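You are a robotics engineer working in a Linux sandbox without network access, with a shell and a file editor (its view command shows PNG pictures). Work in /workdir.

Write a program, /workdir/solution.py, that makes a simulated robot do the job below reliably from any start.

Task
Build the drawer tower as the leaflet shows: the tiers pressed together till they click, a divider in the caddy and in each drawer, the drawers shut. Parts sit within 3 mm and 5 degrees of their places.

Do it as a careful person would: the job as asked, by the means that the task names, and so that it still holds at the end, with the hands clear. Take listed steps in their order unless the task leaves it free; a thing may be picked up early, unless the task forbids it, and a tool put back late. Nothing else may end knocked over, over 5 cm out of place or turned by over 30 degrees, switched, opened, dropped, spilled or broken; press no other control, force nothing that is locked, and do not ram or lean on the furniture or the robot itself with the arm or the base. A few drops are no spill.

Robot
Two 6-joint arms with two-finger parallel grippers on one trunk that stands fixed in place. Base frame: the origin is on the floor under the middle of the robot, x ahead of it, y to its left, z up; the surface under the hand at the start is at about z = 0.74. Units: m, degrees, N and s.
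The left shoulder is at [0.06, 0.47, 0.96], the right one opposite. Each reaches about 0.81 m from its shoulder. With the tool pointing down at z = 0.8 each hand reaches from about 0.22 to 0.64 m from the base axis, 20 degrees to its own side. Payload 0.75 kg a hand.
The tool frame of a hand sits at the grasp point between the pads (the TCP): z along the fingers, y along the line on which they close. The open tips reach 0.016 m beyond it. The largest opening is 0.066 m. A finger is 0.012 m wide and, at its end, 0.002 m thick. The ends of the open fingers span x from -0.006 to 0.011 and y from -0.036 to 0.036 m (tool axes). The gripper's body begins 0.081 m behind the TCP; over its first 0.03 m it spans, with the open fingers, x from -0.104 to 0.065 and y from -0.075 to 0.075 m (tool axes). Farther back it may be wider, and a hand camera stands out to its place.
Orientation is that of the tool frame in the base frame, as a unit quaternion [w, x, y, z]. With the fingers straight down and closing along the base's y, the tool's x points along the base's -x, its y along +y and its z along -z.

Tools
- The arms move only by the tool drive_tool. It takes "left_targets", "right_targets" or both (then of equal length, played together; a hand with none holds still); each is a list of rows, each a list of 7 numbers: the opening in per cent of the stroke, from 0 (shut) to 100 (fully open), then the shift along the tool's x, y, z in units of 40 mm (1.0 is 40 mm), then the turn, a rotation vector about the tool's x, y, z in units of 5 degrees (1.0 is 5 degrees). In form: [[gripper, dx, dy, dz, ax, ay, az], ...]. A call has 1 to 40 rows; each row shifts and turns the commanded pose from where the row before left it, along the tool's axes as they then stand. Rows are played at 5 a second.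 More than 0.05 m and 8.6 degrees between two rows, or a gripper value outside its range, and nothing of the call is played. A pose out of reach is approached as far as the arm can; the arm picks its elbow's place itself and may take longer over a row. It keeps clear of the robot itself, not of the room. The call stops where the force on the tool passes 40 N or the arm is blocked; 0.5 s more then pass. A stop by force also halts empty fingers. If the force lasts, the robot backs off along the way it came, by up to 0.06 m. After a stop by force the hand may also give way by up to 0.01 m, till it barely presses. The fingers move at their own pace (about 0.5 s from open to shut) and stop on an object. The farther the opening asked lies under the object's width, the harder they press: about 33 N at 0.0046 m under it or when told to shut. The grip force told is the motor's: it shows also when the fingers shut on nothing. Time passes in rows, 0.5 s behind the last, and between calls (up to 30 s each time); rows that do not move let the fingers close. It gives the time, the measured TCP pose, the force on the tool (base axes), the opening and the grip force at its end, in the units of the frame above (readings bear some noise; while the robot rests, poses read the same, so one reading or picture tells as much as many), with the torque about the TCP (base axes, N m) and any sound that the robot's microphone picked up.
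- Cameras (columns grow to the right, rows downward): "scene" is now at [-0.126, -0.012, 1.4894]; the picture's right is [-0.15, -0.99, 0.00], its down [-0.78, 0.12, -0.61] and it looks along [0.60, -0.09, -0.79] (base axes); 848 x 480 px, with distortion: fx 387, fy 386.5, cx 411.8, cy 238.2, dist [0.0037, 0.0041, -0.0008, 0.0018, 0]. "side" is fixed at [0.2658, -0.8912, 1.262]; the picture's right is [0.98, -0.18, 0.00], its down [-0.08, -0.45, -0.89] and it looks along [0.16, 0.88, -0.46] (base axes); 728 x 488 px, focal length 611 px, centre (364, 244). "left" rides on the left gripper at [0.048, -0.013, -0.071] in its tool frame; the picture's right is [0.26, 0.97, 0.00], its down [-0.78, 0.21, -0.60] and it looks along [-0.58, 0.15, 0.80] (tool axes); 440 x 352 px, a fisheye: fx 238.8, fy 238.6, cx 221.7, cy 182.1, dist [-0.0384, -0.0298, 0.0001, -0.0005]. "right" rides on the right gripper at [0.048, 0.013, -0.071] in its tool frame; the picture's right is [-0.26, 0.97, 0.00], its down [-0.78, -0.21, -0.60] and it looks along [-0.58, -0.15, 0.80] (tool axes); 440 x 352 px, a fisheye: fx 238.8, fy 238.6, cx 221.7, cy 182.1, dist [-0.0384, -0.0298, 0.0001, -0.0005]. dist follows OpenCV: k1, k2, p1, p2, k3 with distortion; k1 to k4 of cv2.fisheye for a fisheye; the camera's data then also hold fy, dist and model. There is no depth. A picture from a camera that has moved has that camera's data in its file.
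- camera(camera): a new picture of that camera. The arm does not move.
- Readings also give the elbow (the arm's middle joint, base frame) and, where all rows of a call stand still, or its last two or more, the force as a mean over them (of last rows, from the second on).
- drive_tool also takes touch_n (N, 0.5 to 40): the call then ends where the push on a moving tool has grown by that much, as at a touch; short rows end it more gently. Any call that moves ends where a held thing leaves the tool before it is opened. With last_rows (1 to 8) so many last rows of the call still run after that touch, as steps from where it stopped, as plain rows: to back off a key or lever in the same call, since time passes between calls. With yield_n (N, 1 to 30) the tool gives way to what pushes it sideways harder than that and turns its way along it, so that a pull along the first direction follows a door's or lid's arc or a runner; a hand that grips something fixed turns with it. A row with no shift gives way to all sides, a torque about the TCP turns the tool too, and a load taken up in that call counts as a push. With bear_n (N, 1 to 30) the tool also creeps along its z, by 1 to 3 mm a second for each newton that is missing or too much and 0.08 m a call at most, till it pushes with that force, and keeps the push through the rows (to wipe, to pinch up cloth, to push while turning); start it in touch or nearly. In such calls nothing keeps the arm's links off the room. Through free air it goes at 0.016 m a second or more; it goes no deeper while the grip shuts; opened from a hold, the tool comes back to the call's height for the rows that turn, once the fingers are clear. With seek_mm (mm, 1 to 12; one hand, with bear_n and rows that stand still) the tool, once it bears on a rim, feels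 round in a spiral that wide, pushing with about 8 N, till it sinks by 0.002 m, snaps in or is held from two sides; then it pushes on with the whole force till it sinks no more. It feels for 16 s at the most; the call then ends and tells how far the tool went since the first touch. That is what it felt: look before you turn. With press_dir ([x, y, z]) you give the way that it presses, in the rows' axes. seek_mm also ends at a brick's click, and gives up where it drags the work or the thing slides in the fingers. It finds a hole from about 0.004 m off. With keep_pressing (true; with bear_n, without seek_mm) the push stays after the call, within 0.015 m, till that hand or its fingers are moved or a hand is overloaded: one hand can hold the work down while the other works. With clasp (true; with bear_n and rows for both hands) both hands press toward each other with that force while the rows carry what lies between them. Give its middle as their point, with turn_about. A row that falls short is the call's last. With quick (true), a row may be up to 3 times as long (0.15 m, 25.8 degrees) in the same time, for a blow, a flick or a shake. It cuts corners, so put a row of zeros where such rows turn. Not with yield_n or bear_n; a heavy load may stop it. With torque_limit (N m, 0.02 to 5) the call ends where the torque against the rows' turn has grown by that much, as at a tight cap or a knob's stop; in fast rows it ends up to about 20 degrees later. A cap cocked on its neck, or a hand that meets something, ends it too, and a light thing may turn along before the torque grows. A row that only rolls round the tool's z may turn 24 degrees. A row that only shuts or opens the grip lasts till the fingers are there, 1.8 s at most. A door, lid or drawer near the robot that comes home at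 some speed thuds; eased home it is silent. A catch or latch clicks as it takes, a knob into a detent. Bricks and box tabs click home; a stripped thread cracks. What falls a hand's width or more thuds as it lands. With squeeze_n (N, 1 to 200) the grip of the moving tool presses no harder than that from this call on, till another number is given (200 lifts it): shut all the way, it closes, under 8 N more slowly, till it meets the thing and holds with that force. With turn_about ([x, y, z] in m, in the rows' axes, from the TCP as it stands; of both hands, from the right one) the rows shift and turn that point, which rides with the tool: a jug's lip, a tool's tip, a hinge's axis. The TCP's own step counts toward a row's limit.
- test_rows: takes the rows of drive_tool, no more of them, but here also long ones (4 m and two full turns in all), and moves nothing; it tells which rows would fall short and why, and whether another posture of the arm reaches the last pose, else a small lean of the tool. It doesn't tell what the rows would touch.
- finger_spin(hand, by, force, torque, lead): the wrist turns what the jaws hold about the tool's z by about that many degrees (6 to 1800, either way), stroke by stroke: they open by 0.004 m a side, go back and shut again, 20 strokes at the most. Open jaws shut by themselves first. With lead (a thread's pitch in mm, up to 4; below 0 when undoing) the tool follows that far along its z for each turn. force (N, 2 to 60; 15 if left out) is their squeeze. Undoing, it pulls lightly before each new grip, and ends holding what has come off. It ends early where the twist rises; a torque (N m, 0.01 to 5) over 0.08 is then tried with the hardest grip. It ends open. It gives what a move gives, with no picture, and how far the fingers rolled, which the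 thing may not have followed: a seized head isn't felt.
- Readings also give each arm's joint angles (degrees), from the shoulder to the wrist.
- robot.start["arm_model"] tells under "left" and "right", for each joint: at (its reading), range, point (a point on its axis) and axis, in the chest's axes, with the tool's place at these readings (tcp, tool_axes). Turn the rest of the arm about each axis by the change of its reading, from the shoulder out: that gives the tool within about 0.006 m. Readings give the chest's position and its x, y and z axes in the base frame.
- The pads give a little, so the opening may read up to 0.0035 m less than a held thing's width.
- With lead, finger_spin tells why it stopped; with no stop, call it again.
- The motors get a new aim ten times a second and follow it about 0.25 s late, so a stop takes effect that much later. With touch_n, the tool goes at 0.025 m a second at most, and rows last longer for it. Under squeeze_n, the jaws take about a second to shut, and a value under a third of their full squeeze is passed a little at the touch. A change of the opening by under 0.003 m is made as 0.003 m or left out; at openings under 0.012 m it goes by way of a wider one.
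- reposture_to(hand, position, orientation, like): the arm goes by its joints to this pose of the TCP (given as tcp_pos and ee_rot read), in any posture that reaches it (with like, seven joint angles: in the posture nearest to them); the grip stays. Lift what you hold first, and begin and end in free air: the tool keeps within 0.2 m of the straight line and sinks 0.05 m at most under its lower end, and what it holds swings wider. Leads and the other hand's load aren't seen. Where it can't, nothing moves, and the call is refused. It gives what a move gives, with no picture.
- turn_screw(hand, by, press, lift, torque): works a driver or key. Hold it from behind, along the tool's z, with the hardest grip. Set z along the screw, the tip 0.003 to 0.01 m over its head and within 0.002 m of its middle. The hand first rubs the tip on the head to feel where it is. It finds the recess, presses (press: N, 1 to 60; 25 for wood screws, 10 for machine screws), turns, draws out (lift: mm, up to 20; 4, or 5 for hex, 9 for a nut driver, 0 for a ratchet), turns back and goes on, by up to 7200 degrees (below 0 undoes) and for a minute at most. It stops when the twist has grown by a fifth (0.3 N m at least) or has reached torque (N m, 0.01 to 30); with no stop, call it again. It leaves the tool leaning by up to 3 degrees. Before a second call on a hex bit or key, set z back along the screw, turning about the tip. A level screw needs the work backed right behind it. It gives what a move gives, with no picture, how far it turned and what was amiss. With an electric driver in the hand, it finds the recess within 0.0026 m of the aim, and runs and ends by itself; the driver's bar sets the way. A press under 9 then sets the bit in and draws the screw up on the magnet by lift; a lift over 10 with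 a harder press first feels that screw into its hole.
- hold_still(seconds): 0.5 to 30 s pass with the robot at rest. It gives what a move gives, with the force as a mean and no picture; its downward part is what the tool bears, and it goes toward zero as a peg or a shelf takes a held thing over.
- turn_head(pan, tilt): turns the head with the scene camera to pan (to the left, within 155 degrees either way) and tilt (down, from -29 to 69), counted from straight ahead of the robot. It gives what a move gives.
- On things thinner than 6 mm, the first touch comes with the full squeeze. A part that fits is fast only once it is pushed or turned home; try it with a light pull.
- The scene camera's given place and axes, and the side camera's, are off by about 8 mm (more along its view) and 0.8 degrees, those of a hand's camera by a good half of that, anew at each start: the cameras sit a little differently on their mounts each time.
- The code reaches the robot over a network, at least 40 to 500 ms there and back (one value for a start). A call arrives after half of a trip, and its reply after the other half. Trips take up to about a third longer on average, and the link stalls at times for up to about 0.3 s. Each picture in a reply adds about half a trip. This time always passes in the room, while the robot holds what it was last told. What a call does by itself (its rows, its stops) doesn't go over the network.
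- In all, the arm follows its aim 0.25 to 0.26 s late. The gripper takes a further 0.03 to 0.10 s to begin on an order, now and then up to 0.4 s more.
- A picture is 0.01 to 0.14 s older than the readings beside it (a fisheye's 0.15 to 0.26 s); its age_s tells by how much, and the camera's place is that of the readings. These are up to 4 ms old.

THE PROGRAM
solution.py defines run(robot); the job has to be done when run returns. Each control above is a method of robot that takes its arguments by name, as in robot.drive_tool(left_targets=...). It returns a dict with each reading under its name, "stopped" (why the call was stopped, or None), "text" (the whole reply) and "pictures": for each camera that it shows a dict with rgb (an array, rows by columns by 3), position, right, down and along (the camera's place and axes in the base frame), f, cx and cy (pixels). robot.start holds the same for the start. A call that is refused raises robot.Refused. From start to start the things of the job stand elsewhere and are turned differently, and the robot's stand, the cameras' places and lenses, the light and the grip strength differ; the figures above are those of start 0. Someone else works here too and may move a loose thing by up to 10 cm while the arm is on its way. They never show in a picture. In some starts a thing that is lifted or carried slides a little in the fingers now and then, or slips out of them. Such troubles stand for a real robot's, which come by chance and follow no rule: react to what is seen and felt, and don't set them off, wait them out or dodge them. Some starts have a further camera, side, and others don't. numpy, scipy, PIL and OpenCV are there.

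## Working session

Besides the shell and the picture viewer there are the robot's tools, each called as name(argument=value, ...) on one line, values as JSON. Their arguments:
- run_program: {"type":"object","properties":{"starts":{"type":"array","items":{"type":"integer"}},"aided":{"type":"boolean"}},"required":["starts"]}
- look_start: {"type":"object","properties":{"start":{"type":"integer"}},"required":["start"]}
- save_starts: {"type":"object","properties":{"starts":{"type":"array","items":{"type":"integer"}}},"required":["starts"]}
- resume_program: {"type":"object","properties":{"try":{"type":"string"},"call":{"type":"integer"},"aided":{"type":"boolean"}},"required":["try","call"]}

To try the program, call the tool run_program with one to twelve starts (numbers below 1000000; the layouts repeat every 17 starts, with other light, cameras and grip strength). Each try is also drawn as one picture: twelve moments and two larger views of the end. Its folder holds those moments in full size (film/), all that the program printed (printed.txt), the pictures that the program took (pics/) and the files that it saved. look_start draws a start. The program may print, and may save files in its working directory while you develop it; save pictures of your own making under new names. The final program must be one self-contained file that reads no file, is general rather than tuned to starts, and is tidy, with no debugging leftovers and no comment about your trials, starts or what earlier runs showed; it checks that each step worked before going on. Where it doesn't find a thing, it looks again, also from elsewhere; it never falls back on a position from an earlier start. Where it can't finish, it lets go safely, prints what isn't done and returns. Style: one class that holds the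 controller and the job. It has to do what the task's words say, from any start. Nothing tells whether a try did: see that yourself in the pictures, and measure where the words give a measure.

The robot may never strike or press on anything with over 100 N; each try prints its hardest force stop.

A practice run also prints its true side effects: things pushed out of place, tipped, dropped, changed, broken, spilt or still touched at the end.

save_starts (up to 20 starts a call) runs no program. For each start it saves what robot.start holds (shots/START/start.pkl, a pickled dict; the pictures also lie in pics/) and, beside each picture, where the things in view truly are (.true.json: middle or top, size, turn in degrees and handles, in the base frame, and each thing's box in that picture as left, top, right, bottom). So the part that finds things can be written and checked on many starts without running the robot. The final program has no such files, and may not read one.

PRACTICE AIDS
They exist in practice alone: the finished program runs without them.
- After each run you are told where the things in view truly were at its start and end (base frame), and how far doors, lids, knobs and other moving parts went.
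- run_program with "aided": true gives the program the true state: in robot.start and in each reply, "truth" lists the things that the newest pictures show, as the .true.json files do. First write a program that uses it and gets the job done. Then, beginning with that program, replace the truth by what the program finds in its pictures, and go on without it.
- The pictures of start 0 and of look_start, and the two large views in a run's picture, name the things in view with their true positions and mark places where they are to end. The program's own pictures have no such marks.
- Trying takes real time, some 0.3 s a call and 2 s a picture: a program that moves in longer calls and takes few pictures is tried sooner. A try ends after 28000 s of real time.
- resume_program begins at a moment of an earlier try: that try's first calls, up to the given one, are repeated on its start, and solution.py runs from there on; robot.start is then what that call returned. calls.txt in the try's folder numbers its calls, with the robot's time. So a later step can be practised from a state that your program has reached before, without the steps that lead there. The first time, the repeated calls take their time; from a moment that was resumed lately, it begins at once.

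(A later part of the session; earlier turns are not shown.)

run_program(starts=[176,177,178,179,180,181,182,183,184,185,186,190], aided=true)

```text
start 176: the program ran to its end; ended at 1606 s after 724 calls; force stops 0; side effects: none; picture: runs/053_start176/film.png
truly, at the start (base frame, m): small cream drawer middle [0.389, 0.204, 0.773], turned -90.0 degrees; low purple divider middle [0.512, 0.188, 0.767], turned -93.0 degrees; small cream drawer middle [0.371, 0.428, 0.771], turned -122.0 degrees; low purple divider middle [0.56, 0.185, 0.767], turned -93.0 degrees; small cream drawer middle [0.556, 0.34, 0.773], turned 29.0 degrees; low purple divider middle [0.608, 0.182, 0.767], turned -93.0 degrees; tall yellow divider middle [0.544, -0.125, 0.776], turned -93.0 degrees; pink casing middle [0.472, -0.352, 0.776], turned 15.0 degrees; teal casing middle [0.37, -0.103, 0.778], turned 4.0 degrees; white brush caddy middle [0.632, -0.317, 0.783], turned 138.0 degrees; grey work board middle [0.463, 0.035, 0.752], turned -93.0 degrees; white casing middle [0.508, 0.033, 0.778], turned -93.0 degrees
truly, at the end (base frame, m): small cream drawer middle [0.349, -0.018, 0.781], turned -178.0 degrees; low purple divider middle [0.35, -0.031, 0.778], turned 2.0 degrees; small cream drawer middle [0.349, -0.018, 0.873], turned -178.0 degrees; low purple divider middle [0.35, -0.031, 0.825], turned 2.0 degrees; small cream drawer middle [0.349, -0.018, 0.827], turned -178.0 degrees; low purple divider middle [0.349, -0.032, 0.871], turned 2.0 degrees; tall yellow divider middle [0.349, -0.039, 0.922], turned -178.0 degrees; pink casing middle [0.35, -0.031, 0.825], turned -178.0 degrees; teal casing middle [0.35, -0.031, 0.871],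 turned -178.0 degrees; white brush caddy middle [0.35, -0.031, 0.925], turned -178.0 degrees
249 Trouble: the teal casing has slipped out of the fingers.

start 177: the program ran to its end; ended at 1220 s after 693 calls; force stops 0; side effects: none; picture: runs/053_start177/film.png
truly, at the start (base frame, m): small cream drawer middle [0.344, 0.114, 0.773], turned -52.0 degrees; low purple divider middle [0.487, 0.178, 0.767], turned -89.0 degrees; small cream drawer middle [0.316, 0.382, 0.773], turned 15.0 degrees; low purple divider middle [0.535, 0.179, 0.767], turned -89.0 degrees; small cream drawer middle [0.518, 0.413, 0.77], turned -84.0 degrees; low purple divider middle [0.583, 0.18, 0.767], turned -89.0 degrees; tall yellow divider middle [0.542, -0.131, 0.776], turned -89.0 degrees; pink casing middle [0.399, -0.286, 0.778], turned -152.0 degrees; teal casing middle [0.415, -0.125, 0.778], turned 152.0 degrees; white brush caddy middle [0.591, -0.342, 0.786], turned 63.0 degrees; grey work board middle [0.45, 0.022, 0.752], turned -89.0 degrees; white casing middle [0.495, 0.023, 0.778], turned -89.0 degrees
truly, at the end (base frame, m): small cream drawer middle [0.354, -0.037, 0.781], turned -171.0 degrees; low purple divider middle [0.356, -0.05, 0.778], turned 9.0 degrees; small cream drawer middle [0.355, -0.037, 0.827], turned -171.0 degrees; low purple divider middle [0.357, -0.05, 0.825], turned 9.0 degrees; small cream drawer middle [0.354, -0.037, 0.873], turned -171.0 degrees; low purple divider middle [0.356, -0.05, 0.871], turned 9.0 degrees; tall yellow divider middle [0.359, -0.057, 0.922], turned -171.0 degrees; pink casing middle [0.357, -0.05, 0.825], turned -171.0 degrees; teal casing middle [0.357, -0.05, 0.871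], turned -171.0 degrees; white brush caddy middle [0.357, -0.05, 0.925], turned -171.0 degrees
31 Trouble: the teal casing is not where it should be.

start 178: the program ran to its end; ended at 1201 s after 618 calls; force stops 0; side effects: none; picture: runs/053_start178/film.png
truly, at the start (base frame, m): small cream drawer middle [0.394, 0.185, 0.773], turned -129.0 degrees; low purple divider middle [0.514, 0.198, 0.767], turned -87.0 degrees; small cream drawer middle [0.402, 0.386, 0.773], turned -177.0 degrees; low purple divider middle [0.562, 0.2, 0.767], turned -87.0 degrees; small cream drawer middle [0.589, 0.341, 0.773], turned 105.0 degrees; low purple divider middle [0.61, 0.203, 0.767], turned -87.0 degrees; tall yellow divider middle [0.578, -0.109, 0.776], turned -87.0 degrees; pink casing middle [0.485, -0.273, 0.778], turned -110.0 degrees; teal casing middle [0.393, -0.054, 0.778], turned 92.0 degrees; white brush caddy middle [0.617, -0.286, 0.786], turned -176.0 degrees; grey work board middle [0.481, 0.042, 0.752], turned -87.0 degrees; white casing middle [0.526, 0.044, 0.778], turned -87.0 degrees
truly, at the end (base frame, m): small cream drawer middle [0.387, -0.009, 0.781], turned 178.0 degrees; low purple divider middle [0.387, -0.022, 0.778], turned -2.0 degrees; small cream drawer middle [0.386, -0.009, 0.827], turned 178.0 degrees; low purple divider middle [0.386, -0.022, 0.825], turned -2.0 degrees; small cream drawer middle [0.387, -0.009, 0.873], turned 178.0 degrees; low purple divider middle [0.387, -0.022, 0.871], turned -2.0 degrees; tall yellow divider middle [0.386, -0.029, 0.922], turned 178.0 degrees; pink casing middle [0.386, -0.021, 0.825], turned 178.0 degrees; teal casing middle [0.386, -0.021,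 0.871], turned 178.0 degrees; white brush caddy middle [0.386, -0.021, 0.925], turned 178.0 degrees

start 179: the program ran to its end; ended at 1155 s after 645 calls; force stops 0; side effects: none; picture: runs/053_start179/film.png
truly, at the start (base frame, m): small cream drawer middle [0.451, 0.153, 0.773], turned 12.0 degrees; low purple divider middle [0.525, 0.178, 0.767], turned -89.0 degrees; small cream drawer middle [0.384, 0.406, 0.771], turned 117.0 degrees; low purple divider middle [0.573, 0.178, 0.767], turned -89.0 degrees; small cream drawer middle [0.568, 0.318, 0.773], turned -87.0 degrees; low purple divider middle [0.621, 0.179, 0.767], turned -89.0 degrees; tall yellow divider middle [0.58, -0.132, 0.776], turned -89.0 degrees; pink casing middle [0.483, -0.364, 0.776], turned -162.0 degrees; teal casing middle [0.417, -0.119, 0.778], turned -97.0 degrees; white brush caddy middle [0.659, -0.316, 0.786], turned 81.0 degrees; grey work board middle [0.488, 0.022, 0.752], turned -89.0 degrees; white casing middle [0.533, 0.023, 0.778], turned -89.0 degrees
truly, at the end (base frame, m): small cream drawer middle [0.401, -0.009, 0.781], turned 179.0 degrees; low purple divider middle [0.4, -0.022, 0.778], turned -1.0 degrees; small cream drawer middle [0.401, -0.009, 0.873], turned 178.0 degrees; low purple divider middle [0.4, -0.022, 0.825], turned -1.0 degrees; small cream drawer middle [0.401, -0.009, 0.827], turned 179.0 degrees; low purple divider middle [0.4, -0.023, 0.871], turned -2.0 degrees; tall yellow divider middle [0.4, -0.03, 0.922], turned 179.0 degrees; pink casing middle [0.401, -0.022, 0.825], turned 178.0 degrees; teal casing middle [0.401, -0.022, 0.871], turned 178.0 degrees; white brush caddy middle [0.401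, -0.022, 0.925], turned 179.0 degrees

start 180: the program ran to its end; ended at 1316 s after 548 calls; force stops 0; side effects: none; picture: runs/053_start180/film.png
truly, at the start (base frame, m): small cream drawer middle [0.392, 0.094, 0.773], turned -146.0 degrees; low purple divider middle [0.535, 0.18, 0.767], turned -90.0 degrees; small cream drawer middle [0.441, 0.34, 0.773], turned -45.0 degrees; low purple divider middle [0.583, 0.18, 0.767], turned -90.0 degrees; small cream drawer middle [0.601, 0.415, 0.769], turned 93.0 degrees; low purple divider middle [0.631, 0.18, 0.767], turned -90.0 degrees; tall yellow divider middle [0.585, -0.13, 0.776], turned -90.0 degrees; pink casing middle [0.402, -0.366, 0.775], turned -111.0 degrees; teal casing middle [0.394, -0.091, 0.778], turned 71.0 degrees; white brush caddy middle [0.603, -0.358, 0.785], turned 15.0 degrees; grey work board middle [0.495, 0.025, 0.752], turned -90.0 degrees; white casing middle [0.54, 0.025, 0.778], turned -90.0 degrees
truly, at the end (base frame, m): small cream drawer middle [0.402, 0.018, 0.781], turned -153.0 degrees; low purple divider middle [0.407, 0.006, 0.778], turned 27.0 degrees; small cream drawer middle [0.401, 0.017, 0.827], turned -153.0 degrees; low purple divider middle [0.408, 0.005, 0.825], turned 27.0 degrees; small cream drawer middle [0.601, 0.416, 0.769], turned 93.0 degrees; low purple divider middle [0.631, 0.18, 0.767], turned -90.0 degrees; tall yellow divider middle [0.585, -0.13, 0.776], turned -90.0 degrees; pink casing middle [0.408, 0.006, 0.825], turned -153.0 degrees; teal casing middle [0.408, 0.006, 0.872], turned -153.0 degrees; white brush caddy middle [0.603, -0.359, 0.784], turned 15.0 degrees
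61 Trouble: the drawer 1 is not where it should be.
394 Trouble: the teal casing has slipped out of the fingers.
457 Trouble: the teal casing does not click.
496 Trouble: the teal casing sits on the rim of the pink casing.
512 Trouble: the teal casing has slipped out of the fingers.
525 Trouble: there is no way to bring the teal casing to a free place.
537 Trouble: there is no way to bring the teal casing to a free place.
541 Trouble: there is no way to bring the teal casing to a free place.
547 Trouble: there is no way to bring the teal casing to a free place.
548 Not done: the teal casing on the pink casing, the drawer in the teal casing, the divider in the teal casing, p

start 181: the program ran to its end; ended at 1314 s after 711 calls; force stops 0; side effects: none; picture: runs/053_start181/film.png
truly, at the start (base frame, m): small cream drawer middle [0.415, 0.148, 0.773], turned 171.0 degrees; low purple divider middle [0.564, 0.112, 0.767], turned -102.0 degrees; small cream drawer middle [0.484, 0.336, 0.773], turned -157.0 degrees; low purple divider middle [0.611, 0.102, 0.767], turned -102.0 degrees; small cream drawer middle [0.616, 0.248, 0.773], turned -14.0 degrees; low purple divider middle [0.658, 0.092, 0.767], turned -102.0 degrees; tall yellow divider middle [0.549, -0.202, 0.776], turned -102.0 degrees; pink casing middle [0.385, -0.339, 0.778], turned 108.0 degrees; teal casing middle [0.396, -0.095, 0.778], turned 159.0 degrees; white brush caddy middle [0.543, -0.415, 0.786], turned -103.0 degrees; grey work board middle [0.493, -0.032, 0.752], turned -102.0 degrees; white casing middle [0.537, -0.041, 0.778], turned -102.0 degrees
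truly, at the end (base frame, m): small cream drawer middle [0.398, -0.019, 0.781], turned 178.0 degrees; low purple divider middle [0.398, -0.033, 0.778], turned -2.0 degrees; small cream drawer middle [0.398, -0.02, 0.873], turned 178.0 degrees; low purple divider middle [0.397, -0.033, 0.825], turned -2.0 degrees; small cream drawer middle [0.398, -0.02, 0.827], turned 178.0 degrees; low purple divider middle [0.398, -0.033, 0.871], turned -2.0 degrees; tall yellow divider middle [0.397, -0.04, 0.922], turned 178.0 degrees; pink casing middle [0.398, -0.033, 0.825], turned 178.0 degrees; teal casing middle [0.398, -0.033, 0.871], turned 178.0 degrees; white brush caddy middle [0.398, -0.033, 0.925], turned 178.0 degrees

start 182: the program ran to its end; ended at 1132 s after 619 calls; force stops 9, the hardest at 40 N; side effects: tower drawer2 is still touched; picture: runs/053_start182/film.png
truly, at the start (base frame, m): small cream drawer middle [0.404, 0.088, 0.773], turned 56.0 degrees; low purple divider middle [0.558, 0.138, 0.767], turned -97.0 degrees; small cream drawer middle [0.439, 0.363, 0.773], turned -150.0 degrees; low purple divider middle [0.606, 0.132, 0.767], turned -97.0 degrees; small cream drawer middle [0.623, 0.354, 0.772], turned 149.0 degrees; low purple divider middle [0.654, 0.126, 0.767], turned -97.0 degrees; tall yellow divider middle [0.569, -0.176, 0.776], turned -97.0 degrees; pink casing middle [0.34, -0.379, 0.776], turned 20.0 degrees; teal casing middle [0.473, -0.217, 0.778], turned -178.0 degrees; white brush caddy middle [0.636, -0.334, 0.785], turned 106.0 degrees; grey work board middle [0.499, -0.011, 0.752], turned -97.0 degrees; white casing middle [0.544, -0.016, 0.778], turned -97.0 degrees
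truly, at the end (base frame, m): small cream drawer middle [0.37, -0.149, 0.781], turned -170.0 degrees; low purple divider middle [0.372, -0.162, 0.778], turned 10.0 degrees; small cream drawer middle [0.37, -0.15, 0.827], turned -171.0 degrees; low purple divider middle [0.371, -0.163, 0.825], turned 9.0 degrees; small cream drawer middle [0.185, 0.145, 1.105], turned -24.0 degrees; low purple divider middle [0.596, 0.157, 0.767], turned -91.0 degrees; tall yellow divider middle [0.545, -0.15, 0.776], turned -91.0 degrees; pink casing middle [0.372, -0.163, 0.825], turned -171.0 degrees; teal casing middle [0.372, -0.163, 0.871], turned -171.0 degrees; white brush caddy middle [0.632, -0.304, 0.784], turned 108.0 degrees; grey work board middle [0.457, 0.009, 0.752], turned -91.0 degrees; white casing middle [0.372, -0.163, 0.778], turned -171.0 degrees
251 Trouble: the drawer 1 is not where it should be.
504 Trouble: the drawer 3 sticks in the teal casing.
609 Trouble: the drawer 3 does not go into the teal casing.
611 Trouble: the left arm stopped: stopped in row 9 (left hand): the force on the tool passed its limit at 40 N (t
612 Trouble: the left arm stopped: stopped in row 6 (left hand): the force on the tool passed its limit at 40 N (t
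613 Trouble: the left arm stopped: stopped in row 6 (left hand): the force on the tool passed its limit at 40 N (t
614 Trouble: the left arm stopped: stopped in row 6 (left hand): the force on the tool passed its limit at 40 N (t
615 Trouble: the left arm stopped: stopped in row 6 (left hand): the force on the tool passed its limit at 40 N (t
616 Trouble: the left arm stopped: stopped in row 6 (left hand): the force on the tool passed its limit at 40 N (t
617 Trouble: the left arm stopped: stopped in row 5 (left hand): the force on the tool passed its limit at 40 N (t
618 Trouble: the left arm stopped: stopped in row 4 (left hand): the force on the tool passed its limit at 40 N (t
619 Trouble: the left arm stopped: stopped in row 4 (left hand): the force on the tool passed its limit at 40 N (t
619 Not done: the drawer in the teal casing, the divider in the teal casing, putting the board back, the caddy on

start 183: the program ran to its end; ended at 1135 s after 631 calls; force stops 0; side effects: none; picture: runs/053_start183/film.png
truly, at the start (base frame, m): small cream drawer middle [0.368, 0.151, 0.773], turned 58.0 degrees; low purple divider middle [0.5, 0.137, 0.767], turned -99.0 degrees; small cream drawer middle [0.393, 0.303, 0.773], turned 106.0 degrees; low purple divider middle [0.548, 0.13, 0.767], turned -99.0 degrees; small cream drawer middle [0.573, 0.29, 0.773], turned 37.0 degrees; low purple divider middle [0.595, 0.122, 0.767], turned -99.0 degrees; tall yellow divider middle [0.501, -0.177, 0.776], turned -99.0 degrees; pink casing middle [0.298, -0.359, 0.778], turned 86.0 degrees; teal casing middle [0.371, -0.197, 0.778], turned -23.0 degrees; white brush caddy middle [0.536, -0.397, 0.786], turned 22.0 degrees; grey work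 board middle [0.437, -0.01, 0.752], turned -99.0 degrees; white casing middle [0.481, -0.017, 0.778], turned -99.0 degrees
truly, at the end (base frame, m): small cream drawer middle [0.339, -0.003, 0.781], turned 178.0 degrees; low purple divider middle [0.339, -0.017, 0.778], turned -2.0 degrees; small cream drawer middle [0.339, -0.003, 0.827], turned 178.0 degrees; low purple divider middle [0.338, -0.016, 0.825], turned -2.0 degrees; small cream drawer middle [0.339, -0.003, 0.873], turned 178.0 degrees; low purple divider middle [0.338, -0.017, 0.871], turned -2.0 degrees; tall yellow divider middle [0.339, -0.024, 0.922], turned 178.0 degrees; pink casing middle [0.339, -0.016, 0.825], turned 178.0 degrees; teal casing middle [0.339, -0.016, 0.871], turned 178.0 degrees; white brush caddy middle [0.339, -0.016, 0.925], turned 178.0 degrees

start 184: the program ran to its end; ended at 1681 s after 777 calls; force stops 0; side effects: none; picture: runs/053_start184/film.png
truly, at the start (base frame, m): small cream drawer middle [0.345, 0.104, 0.773], turned -175.0 degrees; low purple divider middle [0.491, 0.121, 0.767], turned -98.0 degrees; small cream drawer middle [0.443, 0.285, 0.773], turned -147.0 degrees; low purple divider middle [0.539, 0.114, 0.767], turned -98.0 degrees; small cream drawer middle [0.601, 0.233, 0.773], turned -112.0 degrees; low purple divider middle [0.586, 0.108, 0.767], turned -98.0 degrees; tall yellow divider middle [0.499, -0.193, 0.776], turned -98.0 degrees; pink casing middle [0.338, -0.323, 0.778], turned -78.0 degrees; teal casing middle [0.323, -0.067, 0.778], turned 176.0 degrees; white brush caddy middle [0.498, -0.389, 0.786], turned -46.0 degrees; white casing middle [0.475, -0.034, 0.778], turned -98.0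 degrees; grey work board middle [0.43, -0.028, 0.752], turned -98.0 degrees
truly, at the end (base frame, m): small cream drawer middle [0.331, -0.014, 0.781], turned -180.0 degrees; low purple divider middle [0.331, -0.027, 0.778], turned 0.0 degrees; small cream drawer middle [0.331, -0.014, 0.827], turned -180.0 degrees; low purple divider middle [0.332, -0.027, 0.825], turned 0.0 degrees; small cream drawer middle [0.33, -0.014, 0.873], turned -180.0 degrees; low purple divider middle [0.33, -0.027, 0.871], turned 0.0 degrees; tall yellow divider middle [0.331, -0.034, 0.922], turned -179.0 degrees; pink casing middle [0.331, -0.027, 0.825], turned -180.0 degrees; teal casing middle [0.331, -0.027, 0.871], turned -180.0 degrees; white brush caddy middle [0.331, -0.027, 0.925], turned -180.0 degrees
440 Trouble: the teal casing sits on the rim of the pink casing.

start 185: the program ran to its end; ended at 1326 s after 742 calls; force stops 0; side effects: none; picture: runs/053_start185/film.png
truly, at the start (base frame, m): small cream drawer middle [0.367, 0.123, 0.773], turned -48.0 degrees; low purple divider middle [0.535, 0.169, 0.767], turned -100.0 degrees; small cream drawer middle [0.413, 0.334, 0.773], turned 75.0 degrees; low purple divider middle [0.582, 0.161, 0.767], turned -100.0 degrees; small cream drawer middle [0.585, 0.359, 0.773], turned 43.0 degrees; low purple divider middle [0.63, 0.153, 0.767], turned -100.0 degrees; tall yellow divider middle [0.531, -0.145, 0.776], turned -100.0 degrees; pink casing middle [0.333, -0.346, 0.775], turned -96.0 degrees; teal casing middle [0.355, -0.115, 0.778], turned 86.0 degrees; white brush caddy middle [0.6, -0.303, 0.784], turned 57.0 degrees; grey work board middle [0.469, 0.023, 0.752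], turned -100.0 degrees; white casing middle [0.513, 0.015, 0.778], turned -100.0 degrees
truly, at the end (base frame, m): small cream drawer middle [0.353, -0.046, 0.781], turned 179.0 degrees; low purple divider middle [0.353, -0.06, 0.778], turned -1.0 degrees; small cream drawer middle [0.353, -0.046, 0.827], turned 179.0 degrees; low purple divider middle [0.354, -0.06, 0.825], turned -1.0 degrees; small cream drawer middle [0.354, -0.046, 0.873], turned 179.0 degrees; low purple divider middle [0.354, -0.06, 0.871], turned -1.0 degrees; tall yellow divider middle [0.352, -0.067, 0.922], turned 179.0 degrees; pink casing middle [0.353, -0.059, 0.825], turned 179.0 degrees; teal casing middle [0.353, -0.059, 0.871], turned 179.0 degrees; white brush caddy middle [0.353, -0.059, 0.925], turned 179.0 degrees
623 Trouble: the caddy sits on the rim of the teal casing.

start 186: the program ran to its end; ended at 1304 s after 624 calls; force stops 0; side effects: none; picture: runs/053_start186/film.png
truly, at the start (base frame, m): small cream drawer middle [0.311, 0.215, 0.773], turned -113.0 degrees; low purple divider middle [0.411, 0.228, 0.767], turned -88.0 degrees; small cream drawer middle [0.261, 0.413, 0.773], turned 70.0 degrees; low purple divider middle [0.459, 0.23, 0.767], turned -88.0 degrees; small cream drawer middle [0.446, 0.402, 0.773], turned -174.0 degrees; low purple divider middle [0.507, 0.232, 0.767], turned -88.0 degrees; tall yellow divider middle [0.474, -0.08, 0.776], turned -88.0 degrees; pink casing middle [0.349, -0.324, 0.775], turned -179.0 degrees; teal casing middle [0.359, -0.139, 0.778], turned -124.0 degrees; white brush caddy middle [0.53, -0.232, 0.786], turned 138.0 degrees; white casing middle [0.422, 0.073, 0.778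], turned -88.0 degrees; grey work board middle [0.377, 0.071, 0.752], turned -88.0 degrees; drawer tower leaflet middle [0.731, 0.16, 0.873], turned -77.0 degrees; towel middle [0.702, 0.537, 0.766], its own corners [[0.712, 0.444, 0.743], [0.765, 0.534, 0.743], [0.75, 0.651, 0.743], [0.653, 0.457, 0.773]], 20% lying open
truly, at the end (base frame, m): small cream drawer middle [0.299, 0.001, 0.781], turned -179.0 degrees; low purple divider middle [0.3, -0.012, 0.778], turned 1.0 degrees; small cream drawer middle [0.298, 0.001, 0.827], turned -179.0 degrees; low purple divider middle [0.298, -0.012, 0.825], turned 1.0 degrees; small cream drawer middle [0.298, 0.001, 0.873], turned -179.0 degrees; low purple divider middle [0.298, -0.012, 0.871], turned 1.0 degrees; tall yellow divider middle [0.298, -0.02, 0.922], turned -179.0 degrees; pink casing middle [0.299, -0.012, 0.825], turned -179.0 degrees; teal casing middle [0.299, -0.012, 0.871], turned -179.0 degrees; white brush caddy middle [0.299, -0.012, 0.925], turned -179.0 degrees

start 190: the program ran to its end; ended at 1362 s after 696 calls; force stops 0; side effects: none; picture: runs/053_start190/film.png
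truly, at the start (base frame, m): small cream drawer middle [0.343, 0.215, 0.773], turned -84.0 degrees; low purple divider middle [0.467, 0.212, 0.767], turned -87.0 degrees; small cream drawer middle [0.293, 0.39, 0.773], turned 173.0 degrees; low purple divider middle [0.514, 0.215, 0.767], turned -87.0 degrees; small cream drawer middle [0.487, 0.414, 0.773], turned -14.0 degrees; low purple divider middle [0.562, 0.217, 0.767], turned -87.0 degrees; tall yellow divider middle [0.533, -0.095, 0.776], turned -87.0 degrees; pink casing middle [0.345, -0.244, 0.778], turned 99.0 degrees; teal casing middle [0.325, 0.047, 0.778], turned 161.0 degrees; white brush caddy middle [0.632, -0.264, 0.784], turned -169.0 degrees; grey work board middle [0.435, 0.055, 0.752], turned -87.0 degrees; white casing middle [0.48, 0.058, 0.778], turned -87.0 degrees
truly, at the end (base frame, m): small cream drawer middle [0.343, -0.012, 0.781], turned 178.0 degrees; low purple divider middle [0.343, -0.024, 0.778], turned -2.0 degrees; small cream drawer middle [0.342, -0.012, 0.827], turned 178.0 degrees; low purple divider middle [0.342, -0.025, 0.825], turned -2.0 degrees; small cream drawer middle [0.342, -0.012, 0.873], turned 178.0 degrees; low purple divider middle [0.342, -0.025, 0.871], turned -2.0 degrees; tall yellow divider middle [0.342, -0.032, 0.922], turned 178.0 degrees; pink casing middle [0.343, -0.025, 0.825], turned 178.0 degrees; teal casing middle [0.343, -0.025, 0.871], turned 178.0 degrees; white brush caddy middle [0.343, -0.025, 0.925], turned 178.0 degrees
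409 Trouble: the fingers have missed the teal casing.
```

```bash
cd /workdir && wc -l dev/src/*.py && cat dev/src/6_job.py
```

```text
   260 dev/src/1_geometry.py
   291 dev/src/2_vision.py
   401 dev/src/3_belief.py
   265 dev/src/4_motion.py
   355 dev/src/5_handling.py
   457 dev/src/6_job.py
  2029 total

    # ------------------------------------------------------------ the leaflet's steps

    def find_parts(self):
        """Calibrates the hands' cameras, and finds the board and all parts."""
        for hand in HANDS:
            if not self.calibrate(hand, prepare(self.robot.start['pictures'][hand])):
                self.calibrate(hand, self.snap(hand))
        self.robot.turn_head(pan=0, tilt=50)
        for pic in self.overviews():
            if 'board' not in self.nodes:
                self.add('board', None, find_board(pic, self.place(pic.camera)), spread([30, 30, 1.5], [0.1, 0.1, 3]))
                self.assume('board', pic.camera, self.place('board', pic.camera), spread([5, 5, 1e3], [1e3, 1e3, 1]))
                self.backdrop = self.place('board') @ shift(y=BOARD[1] + 0.11)  # the leaflet stands beyond it
            self.survey(pic)
            if not self.missing():
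                break
        else:
            raise RuntimeError(f'a {min(self.missing())} is nowhere to be found')
        for name in sorted(self.loose(), key=lambda name: -abs(self.centre(name)[1])):
            if not self.nodes[name].sure or self.nodes[name].lead < CLEAR_LEAD:
                self.inspect(name)

    def blockers(self, site, prints):
        """The things on the tower's site and in the drawers' lane, but for one drawer that can be the first in."""
        on_site, in_lane = ([name for name, points in prints.items() if self.within(points, site, *zone)]
                            for zone in (SITE, LANE))
        spare = [name for name in in_lane if self.nodes[name].sort == 'drawer' and name not in on_site][:1]
        return [name for name in dict.fromkeys(on_site + in_lane) if name not in spare]

    def choose_site(self):
        """A place for the tower that both arms reach well, its front to the left, with little to clear away."""
        prints = self.footprints(set(self.parts()) - {BASE})
        sites, xs, ys = [], np.arange(0.27, 0.47, 0.015), np.arange(-0.12, 0.121, 0.015)
        for x, y, a in itertools.product(xs, ys, range(150, 211, 10)):
            T = self.level(x, y, a * DEG, PLUG)
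            if self.on_board(T, 0.075):
                blockers = self.blockers(T, prints)
                if all(self.nodes[self.root(name)].sort != 'holder' for name in blockers):
                    reach = np.array([np.linalg.norm((x, y) - SHOULDER[hand][:2]) for hand in HANDS])
                    strain = ((np.maximum(0, reach - 0.53) / 0.04)**2).sum()
                    sites.append((len(blockers) + strain + ((a - 180) / 25)**2, T))
        if not sites:
            raise RuntimeError('there is no place for the tower')
        return min(sites, key=lambda site: site[0])[1]

    def clear(self, names, *zones):
        """Moves boxes off the site and these zones, each to where the hand that needs it later can take it."""
        for name in names:
            hand, use = ('left', shift(0, -OUT, FLOOR)) if 'drawer' in name else ('right', shift(z=2 * TIER))
            self.relocate(name, self.grips_for(name, [self.site @ use], (hand,)), zones)

    def clear_site(self):
        for name in filter(None, map(self.held, HANDS)):
            self.set_down(name)
        self.clear(self.blockers(self.site, self.footprints(set(self.loose()) - {BASE})), (self.site, LANE))

    def found_tower(self):
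        """Stands the lowest casing where both arms can work on it."""
        if self.site is None:
            self.site = self.choose_site()
            self.add('home', 'board', inv(self.place('board')) @ self.site, spread(0.1, 0.1))
        self.clear_site()
        self.fetch(BASE, [self.site])
        self.put(BASE, self.site)

    def drawer_in(self, casing):
        return self.held(casing, 'drawer') or self.held(casing, 'shut drawer')

    def add_drawer(self, casing):
        if not self.drawer_in(casing):
            self.fit_drawer(casing)
        self.shut(casing)

    def add_divider(self, tier):
        box = self.drawer_in(tier) or tier
        if not self.held(box):
            self.fit_divider(box)
        if box != tier:
            self.shut(tier)

    def add_tier(self, name, lower):
        if not self.clicked(name):
            self.stack(name, lower)
        if not self.clicked(name):
            self.press(name)
        self.assume(name, lower, shift(z=TIER), spread([0.3, 0.3, 1e3], [1e3, 1e3, 0.2]))
        self.add(name, lower, shift(z=TIER), spread(0.3, 0.2), name)
        self.loosen(BASE, self.sliding(BASE, 3, 2))

    def clicked(self, name):
        """Tells whether all joints of the tower up to this tier have been heard to click."""
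        return self.clicks >= TIERS.index(name)

    def fit_drawer(self, casing):
        """Slides a drawer into a casing, most of the way."""
        name = self.held('left', 'drawer')
        if name is None:
            self.clear_site()
            prints = self.footprints(self.loose('drawer'))
            name = min(prints, key=lambda n: (not self.within(prints[n], self.site, *LANE),
                                              np.linalg.norm(self.centre(n) - self.site[:3, 3])))
        entry, deep = shift(0, -OUT, FLOOR + 5 * MM), shift(0, -AJAR, FLOOR + 0.5 * MM)
        self.fetch(name, [self.place(casing) @ T for T in (entry, deep)], ('left',))
        tolerance = spread([0.7, 2, 1.1], [0.7, 0.8, 0.5])
        poses = [shift(0, -6 * MM, 20 * MM) @ entry, entry, shift(y=32 * MM) @ entry]
        self.bring(name, casing, poses, ((0, -0.06, 0.025), -90, 55, 0.165))
        for x, z in ((0, 0), (0, 2), (1.2, 0), (-1.2, 0)):
            start = shift(x * MM, 0, z * MM) @ entry
            self.align(name, casing, shift(0, -4 * MM, 4 * MM) @ start, spread([1, 2, 1.5], 1))
            self.align(name, casing, start, tolerance)
            self.creep(name, self.place(casing) @ shift(y=14 * MM) @ start, tolerance, 5 * MM)
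            self.glide(name, self.place(casing) @ shift(x * MM, 32 * MM, -6.5 * MM) @ entry, 3 * MM)
            self.touched(name, casing)
            if self.observe(name, casing)[1, 3] > 21 * MM - OUT:
                break
            self.glide(name, self.place(casing) @ shift(0, -6 * MM, 6 * MM) @ entry, 5 * MM)
            self.touched(name, casing)
            self.observe(name, casing)
        else:
            raise RuntimeError(f'the {name} does not go into the {casing}')
        self.spectate(name, casing, [poses[-1], deep, shift(z=50 * MM) @ deep], ((0, -0.02, 0.025), -90, 45, 0.2))
        for T in (shift(y=-48 * MM) @ deep, deep):
            self.glide(name, self.place(casing) @ T, 4 * MM)
            self.touched(name, casing)
            if self.observe(name, casing)[1, 3] < T[1, 3] - 15 * MM:
                raise RuntimeError(f'the {name} sticks in the {casing}')
        self.release(name, casing, FLOOR)

    def shut(self, casing):
        """Shuts a drawer by pinching its front to the casing's crossbar, and draws a strayed tower back by them."""
        name = self.drawer_in(casing)
        choices = [Record(hand=hand, hold=fingers_at(np.array([x, -57.8, 29]) * MM, flip * DEG, lean * DEG),
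                          cost=(lean / 30)**2 + (hand == 'right'))
                   for hand, x, flip, lean in itertools.product(HANDS, (-19, 19), (0, 180), (0, -15, 15, -30, 30))]
        reached = [(c.cost + 0.3 * np.linalg.norm(q - self.arms[c.hand].q), c) for c in choices
                   for q in [self.posture(c.hand, self.place(casing) @ c.hold)] if leeway(q) > 5 * DEG]
        if not reached:
            raise RuntimeError(f'the front of the {name} is out of reach')
        choice = min(reached, key=lambda pair: pair[0])[1]
        hand, ajar = choice.hand, np.clip(self.place(name, casing)[1, 3], -40 * MM, 0)
        over = self.place(casing) @ shift(y=ajar / 2) @ choice.hold
        self.park(OTHER[hand])
        self.travel(hand, self.posture(hand, over @ shift(z=-40 * MM)), min(STROKE, 32 * MM - ajar))
        self.glide(hand, over)
        self.glide(hand, self.place(casing) @ choice.hold, 3 * MM, grip=26 * MM)
        self.settle(hand, self.place(casing) @ choice.hold, spread([3, 1, 2.5], [2, 2, 1]))
        opening = self.set_grip(hand, 0, 5)
        strayed = gap(pose(), self.place('home', BASE)) * [1, 1, 0, 0, 0, 1]
        if 2 * MM < opening < 7 * MM and (abs(strayed) > spread(22, 10)).any():
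            self.glide(hand, nudge(self.place(BASE), strayed) @ self.place(hand, BASE), 3 * MM)
            self.relax(hand)
            self.nodes[BASE].T = nudge(self.nodes[BASE].T, 0.8 * strayed)
            self.loosen(BASE, self.sliding(BASE, 4, 3))
        self.set_grip(hand, 40 * MM, 3)
        self.withdraw(hand)
        self.loosen(BASE, self.sliding(BASE, 1.5, 1.5))
        if opening > 7 * MM:
            raise RuntimeError(f'the {name} does not shut')
        self.add(name, casing, SHUT, spread(0.2, 0.15), 'shut drawer')

    def swing_needed(self, name, ease):
        """How far the board has to be swung for a divider to be pinched with so many degrees of leeway."""
        grips = self.all_grips(name)
        for angle in np.arange(0, 12, 0.5) * DEG:
            T = self.after_swing(name, angle)
            if any(leeway(self.posture(grip.hand, T @ grip.hold)) > ease * DEG for grip in grips):
                break
        return angle

    def take_divider(self, name, box, ways):
        """Takes a divider so that it can go one of these ways into a box, having drawn the board nearer if need be."""
        if self.swing_needed(name, 2):
            self.swing_board(self.swung + max(self.swing_needed(part, 6) for part in self.loose(self.nodes[name].sort)))
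        self.pick(name, [grip for way in ways for grip in self.grips_for(name, [self.place(box) @ T for T in way])])

    def return_board(self):
        """Pushes a board that overhangs the table back, while the caddy still weighs down its far side."""
        if self.swung > 2.2 * DEG:
            self.swing_board(0)

    def follow_drawer(self, pic, name):
        """Takes it in if a picture from above shows that a shut drawer has come out again."""
        self.nodes[name].T = SHUT
        fit = self.fit(pic, [name], np.diag(spread([0, 10, 0], 0)**2), shift(y=-6 * MM))
        out = -gap(self.place(name, pic.camera), fit.T)[1] if fit and fit.score > 0.6 else 0
        if out > 3.5 * MM:
            self.nodes[name].T = shift(y=-out) @ SHUT

    def sight(self, pic, name, box):
        """A divider's pose in its box as this picture alone shows it; None if it does not show both."""
        tower = self.fit(pic, self.boxes(BASE), self.sliding(BASE, 4, 3))
        divider = self.fit(pic, [name], np.diag(spread([1, 4, 2], 2)**2))
        if tower and divider and tower.score > FAIR_FIT and divider.score > GOOD_FIT:
            return inv(tower.T @ self.place(box, BASE)) @ divider.T
        return None

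    def between_ribs(self, name, box):
        """Tells whether both ends of a held divider are in their slots, by the belief and by a look of its own.

        One behind a drawer's ribs may have drawn the drawer out, but unlike one between them it can go backward.
        """
        y, ribs_top, _ = SLOT[self.nodes[box].sort]
        self.touched(name, box)
        if apply(self.observe(name, box, True), DIVIDER_ENDS)[:, 2].max() > ribs_top - 2.5 * MM:
            return False
        if box != 'caddy':
            self.nodes[box].T = SHUT
            T = self.place(name, box)
            self.glide(name, self.place(box) @ pose(T[:3, :3], (0, y + 8 * MM, ribs_top - 11 * MM)), 3 * MM)
            self.touched(name, box, 3)
            self.observe(name, box, True)
        poses = self.place(name, box), self.sight(self.snap(OTHER[self.nodes[name].parent]), name, box)
        return all(T is None or abs(apply(T, DIVIDER_ENDS)[:, 1] - y - 0.5 * MM).max() < 3.7 * MM for T in poses)

    def check_divider(self, name, box, cameras):
        """Looks at a divider that has been let go. Unless it stands in its slots, it counts as loose again."""
        for camera in cameras:
            pic = self.snap(camera)
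            self.see(pic, BASE)
            T = self.sight(pic, name, box)
            if T is not None:
                break
        else:
            self.suppose(name, self.nodes[name].sort, self.place(name), 15, 12)
            raise RuntimeError(f'the {name} does not stand in the {box}')
        behind = apply(T, DIVIDER_ENDS)[:, 1].max() - SLOT[self.nodes[box].sort][0]
        if T[2, 3] > FLOOR + 3 * MM or behind > 4 * MM:
            self.add(name, box, T, spread(1, 1), self.nodes[name].sort)
            self.attach(name, 'board')
            raise RuntimeError(f'the {name} is not in its slots')

    def fit_divider(self, box):
        """Lowers a divider into the slots of a drawer or the caddy."""
        sort = 'yellow divider' if box == 'caddy' else 'purple divider'
        y, ribs_top, rim = SLOT[self.nodes[box].sort]
        heights = rim + 18 * MM, ribs_top + 5 * MM, FLOOR
        ways = [[shift(0, y, z) @ turn('z', flip) for z in heights] for flip in (0, np.pi)]
        name = self.held('left', sort) or self.held('right', sort)
        if name is None:
            name = min(self.loose(sort), key=lambda name: (self.nodes[name].parent != 'board', self.centre(name)[0]))
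            self.take_divider(name, box, ways)
        hand = self.nodes[name].parent

        def handiness(way):
            q = self.posture(hand, self.place(box) @ way[-1] @ self.place(hand, name))
            return min(leeway(q), 10 * DEG) - 0.02 * abs(q[5])

        poses = max(ways, key=handiness)
        _, hover, seat = poses
        uses = [self.place(box) @ T for T in poses]
        if not self.grip_will_do(name, uses):
            self.regrip(name, uses)
        self.bring(name, box, poses, ((0, y, ribs_top), -90 if hand == 'left' else 90, 50, 0.165), True)
        tolerance = spread([0.7, 0.7, 1.5], [1.5, 1, 0.6])
        ahead = MM if hand == 'left' else -MM
        for aside, along in ((0, 0), (0, 0), (1, -1), (-1, 1), (1, 1), (-1, -1)):
            start = shift(aside * MM, (along - 2.5) * ahead) @ hover
            self.align(name, box, shift(z=rim - ribs_top) @ start, 1.5 * tolerance, True)
            if box != 'caddy':
                self.follow_drawer(self.snap(hand), box)
            self.align(name, box, start, tolerance, True)
            self.creep(name, self.place(box) @ shift(z=-2.5 * MM) @ start, tolerance)
            for depth in (9.5, 14):
                self.glide(name, self.place(box) @ shift(0, 4.5 * ahead, -depth * MM) @ start, 2 * MM)
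            if self.between_ribs(name, box):
                break
            self.glide(name, shift(z=rim - ribs_top + 22 * MM) @ self.place(name))
            self.touched(name, box)
            self.observe(name, box, True)
            if not self.grip_will_do(name, [self.place(box) @ seat]):
                raise RuntimeError(f'the {name} has slid in the fingers')
        else:
            raise RuntimeError(f'the {name} does not go into its slots')
        self.lower(name, self.place(box) @ shift(z=-2 * MM) @ seat)
        self.release(name, box, FLOOR)
        self.add(name, box, seat, spread(0.2, 0.15), sort)
        self.loosen(BASE, self.sliding(BASE, 2, 2))
        self.check_divider(name, box, (OTHER[hand], hand))

    def stack(self, name, lower):
        """Sets a tier on the one below: a back corner of its plug dips in and slides into the corner of the rim."""
        def hung(inside, up, roll=1.8, pitch=2):
            tilt = PLUG_CORNER @ turn('y', roll * DEG) @ turn('x', -pitch * DEG) @ inv(PLUG_CORNER)
            return shift(-0.75 * inside * MM, (1 - inside) * MM, TIER + up * MM) @ tilt

        poses, tolerance = [hung(5.5, 38), hung(5.5, 18), shift(z=TIER)], spread([0.8, 1, 1.5], [0.8, 0.6, 0.6])
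        self.fetch(name, [self.place(lower) @ T for T in poses[1:]], ('right',))
        self.bring(name, lower, poses, ((0, 0, TIER + 30 * MM), 90, 50, 0.19))
        self.align(name, lower, hung(5.5, 25), 1.5 * tolerance)
        self.align(name, lower, poses[1], tolerance)
        self.creep(name, self.place(lower) @ hung(5.5, 6), tolerance)
        for stroke in (((5.5, 0.5), (-2.5, 0), (-2, -1, 0, 1)), ((-1.5, 2.5), (-7, 1.5), (-6.5, -1, 0, 1))):
            for way in stroke:
                borne = self.glide(name, self.place(lower) @ hung(*way), 2 * MM)['right_force'][2]
            if borne < 4.5:  # else it still rests on the rim, and has dragged the tower along
                break
        self.release(name, lower, TIER + 1 * MM)
        self.add(name, lower, shift(z=TIER + 1 * MM), spread([1, 1, 2], [2, 2, 1]), name)
        self.nodes[BASE].T = self.nodes[BASE].T @ shift(*hung(*way)[:2, 3])
        self.loosen(BASE, self.sliding(BASE, 4, 2))
        self.attach(name, 'board')
        seen = self.measure(self.snap('left'), name, stray=self.sliding(name, 6, 5))
        if not seen or (abs(gap(poses[-1], self.place(name, lower))) > spread([5, 5, 5], [2, 2, 4])).any():
            raise RuntimeError(f'the {name} sits on the rim of the {lower}')

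    def press(self, name):
        """Presses on the middle of a tier's floor with shut fingers till it clicks."""
        T, hand = self.place(name), 'right'
        arm, away = self.arms[hand], np.arctan2(*(T[:2, 3] - SHOULDER[hand][:2])[::-1])
        spot = pose(p=apply(T, [0, -0.012 * (name == 'caddy'), FLOOR])) @ turn('z', away)
        for lean in (0, 10, 20, 30):
            tool = spot @ turn('y', -lean * DEG) @ DOWN @ pose(p=-TIP)
            if self.posture(hand, tool)[2] > 58 * DEG:
                break
        self.park(OTHER[hand])
        self.travel(hand, self.posture(hand, shift(z=80 * MM) @ tool), 0)
        self.glide(hand, shift(z=15 * MM) @ tool)
        self.creep(hand, shift(z=4 * MM) @ tool, spread([2, 2, 2.1], 3))
        felt = self.glide(hand, tool, 3 * MM)[f'{hand}_force']
        _, places, axes = chain(hand, arm.q)
        per_newton = np.cross(axes, apply(tool, TIP) - places) @ [0, 0, -1] / STIFFNESS
        asked = 0
        while not self.clicked(name) and np.linalg.norm(felt) < 34 and asked < 45:
            more = np.clip((34 - np.linalg.norm(felt)) / 3, 1.5, 5)
            felt = self.drive(hand, [arm.q + per_newton * more] * 2)[f'{hand}_force']
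            asked += more
        self.drive(hand, [arm.q - per_newton * asked * k / 6 for k in range(1, 7)])
        self.glide(hand, shift(z=80 * MM) @ self.place(hand))
        self.resync(hand)
        if not self.clicked(name):
            raise RuntimeError(f'the {name} does not click')

    def push_knob(self, level):
        """Pushes a drawer's knob with the left hand's shut fingertips, leaning back from the knobs above it."""
        hand, world = 'left', self.obstacles()

        def tool(lean, mm, up=0):
            spot = KNOB_FRONT + [0, mm * MM, level * TIER + (up - 4) * MM]
            T = lean @ pose(p=-TIP)
            return self.place(BASE) @ pose(p=spot) @ shift(y=-apply(T, hand_spheres(0)[:8, :3])[:, 1].max()) @ T

        def fits(lean):
            postures = [self.posture(hand, tool(lean, *where)) for where in ((-30, 15), (4, 0))]
            spheres = self.spheres(hand, postures[1], 0)
            return min(map(leeway, postures)) > 2 * DEG and self.clearance(spheres[spheres[:, 3] > 0], world) > 8 * MM

        def cost(lean):
            return 3 * lean[2, 2] + 0.3 * np.linalg.norm(self.posture(hand, tool(lean, 0)) - self.arms[hand].q)

        leans = [turn('x', back * DEG) @ turn('y', side * DEG) @ turn('z', roll * DEG) @ DOWN
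                 for back, side, roll in itertools.product((35, 45, 55), range(-30, 31, 15), range(0, 360, 90))]
        lean = next(filter(fits, sorted(leans, key=cost)), None)
        if lean is not None:
            self.travel(hand, self.posture(hand, tool(lean, -30, 15)), 0)
            self.glide(hand, tool(lean, -14, 3))
            self.settle(hand, tool(lean, -9), spread(2, 1.5))
            for mm in (0, 6, -12, -30):
                self.glide(hand, tool(lean, mm), 4 * MM)
            self.resync(hand)
            self.nodes[BASE].T = self.nodes[BASE].T @ shift(y=4 * MM)
            self.loosen(BASE, np.diag(spread([0.5, 4, 0.1], [0.1, 0.1, 2])**2))

    def finish(self):
        """Pushes home the drawers, which the work above them has shaken, and checks that they are shut."""
        if not self.clicked(TIERS[-1]):
            self.press(TIERS[-1])
        self.drawers_ajar()
        for level in (2, 1, 0):
            self.push_knob(level)
        ajar = self.drawers_ajar()
        self.park()
        if ajar:
            raise RuntimeError(f'the {ajar[0]} is not shut')

    def drawers_ajar(self):
        """Looks at the tower's front from the side. Gives the drawers that stand out."""
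        T, drawers = self.place(BASE), self.parts('shut drawer')
        if not self.watch('left', apply(T, [0, -0.04, 1.5 * TIER]), heading(T) + 140 * DEG, 35 * DEG, 0.19):
            raise RuntimeError('the left camera finds no place to look from')
        pic = self.snap('left')
        self.see(pic, BASE)
        out = {}
        for name in drawers:
            fit = self.fit(pic, [name], np.diag(spread([0, 4, 0], 0)**2))
            out[name] = -gap(self.place(name, pic.camera), fit.T)[1] if fit else 0
        return [name for name in drawers if out[name] > 3 * MM]

    def get_clear(self):
        """Takes both hands out of any contact, and looks at what they hold."""
        for hand, arm in self.arms.items():
            self.resync(hand)
            name = self.held(hand)
            if name in TIERS[1:] and self.clicked(name):
                self.release(name, TIERS[TIERS.index(name) - 1], TIER)
                continue
            if not self.in_free_air(hand):
                if name is None:
                    self.set_grip(hand, arm.grip or min(STROKE, arm.opening + RELEASE_OPEN))
                    self.withdraw(hand)
                    continue
                x, y, _ = self.place(name, BASE)[:3, 3]
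                if self.nodes[name].sort == 'drawer' and abs(x) < 20 * MM and -OUT - 8 * MM < y < 0:
                    self.glide(name, self.place(name) @ shift(y=-OUT - 8 * MM - y), 5 * MM)
                self.glide(hand, shift(z=60 * MM) @ self.place(hand))
            if name:
                self.loosen(name, self.sliding(name, 5, 8))
                if 'divider' in name:
                    self.see(self.snap(hand), name)

    def attempt(self, step, *arguments):
        """Does a step, after a trouble anew from how things then stand. Gives whether it is done."""
        for again in range(TRIES):
            try:
                if again:
                    self.get_clear()
                if self.done:
                    self.review()
                if self.done > 1:
                    self.site = self.place(BASE)
                step(*arguments)
                return True
            except (RuntimeError, self.robot.Refused) as trouble:
                print(f'Trouble: {trouble}.')
                self.troubles += 1
                if self.site is not None and self.nodes[BASE].parent == 'board':
                    self.nodes[BASE].sure = False
        return False

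    def let_go(self):
        """Sets down whatever the hands hold, and takes them away."""
        for _ in range(3):
            try:
                self.get_clear()
                for name in filter(None, map(self.held, HANDS)):
                    self.set_down(name)
                return self.park()
            except (RuntimeError, self.robot.Refused) as trouble:
                print(f'Trouble: {trouble}.')

    def build(self):
        steps = [('finding the parts', self.find_parts), ('setting up the white casing', self.found_tower)]
        for lower, upper in zip(TIERS, TIERS[1:]):
            steps += [(f'the drawer in the {lower}', self.add_drawer, lower),
                      (f'the divider in the {lower}', self.add_divider, lower),
                      (f'the {upper} on the {lower}', self.add_tier, upper, lower)]
        steps.insert(-1, ('putting the board back', self.return_board))
        steps += [('the divider in the caddy', self.add_divider, TIERS[-1]), ('shutting the drawers', self.finish)]
        while self.done < len(steps) and self.attempt(*steps[self.done][1:]):
            self.done += 1
        if self.done < len(steps):
            self.let_go()
            print('Not done: ' + ', '.join(step[0] for step in steps[self.done:]) + '.')


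def run(robot):
    TowerBuilder(robot).build()
```

```bash
cd /workdir && grep "^==" runs/053_start180/dbg.txt | head -60; cat runs/053_start180/printed.txt | tail -20
```

```text
== find_parts []: call 0 t 0
== found_tower []: call 33 t 112.2
== get_clear: call 61 t 187.5
== add_drawer ['white casing']: call 100 t 281.5
== add_divider ['white casing']: call 148 t 390.9
== add_tier ['pink casing', 'white casing']: call 205 t 506.9
== add_drawer ['pink casing']: call 252 t 607.0
== add_divider ['pink casing']: call 320 t 749.5
== add_tier ['teal casing', 'pink casing']: call 380 t 872.7
== get_clear: call 394 t 905.3
== get_clear: call 457 t 1049.1
== get_clear: call 496 t 1135.7
== get_clear: call 512 t 1178.9
== get_clear: call 525 t 1223.7
== get_clear: call 537 t 1266.9
== get_clear: call 541 t 1281.8
== get_clear: call 547 t 1305.0
== end: call 548 t 1315.6
61 Trouble: the drawer 1 is not where it should be.
394 Trouble: the teal casing has slipped out of the fingers.
457 Trouble: the teal casing does not click.
496 Trouble: the teal casing sits on the rim of the pink casing.
512 Trouble: the teal casing has slipped out of the fingers.
525 Trouble: there is no way to bring the teal casing to a free place.
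537 Trouble: there is no way to bring the teal casing to a free place.
541 Trouble: there is no way to bring the teal casing to a free place.
547 Trouble: there is no way to bring the teal casing to a free place.
548 Not done: the teal casing on the pink casing, the drawer in the teal casing, the divider in the teal casing, p
```

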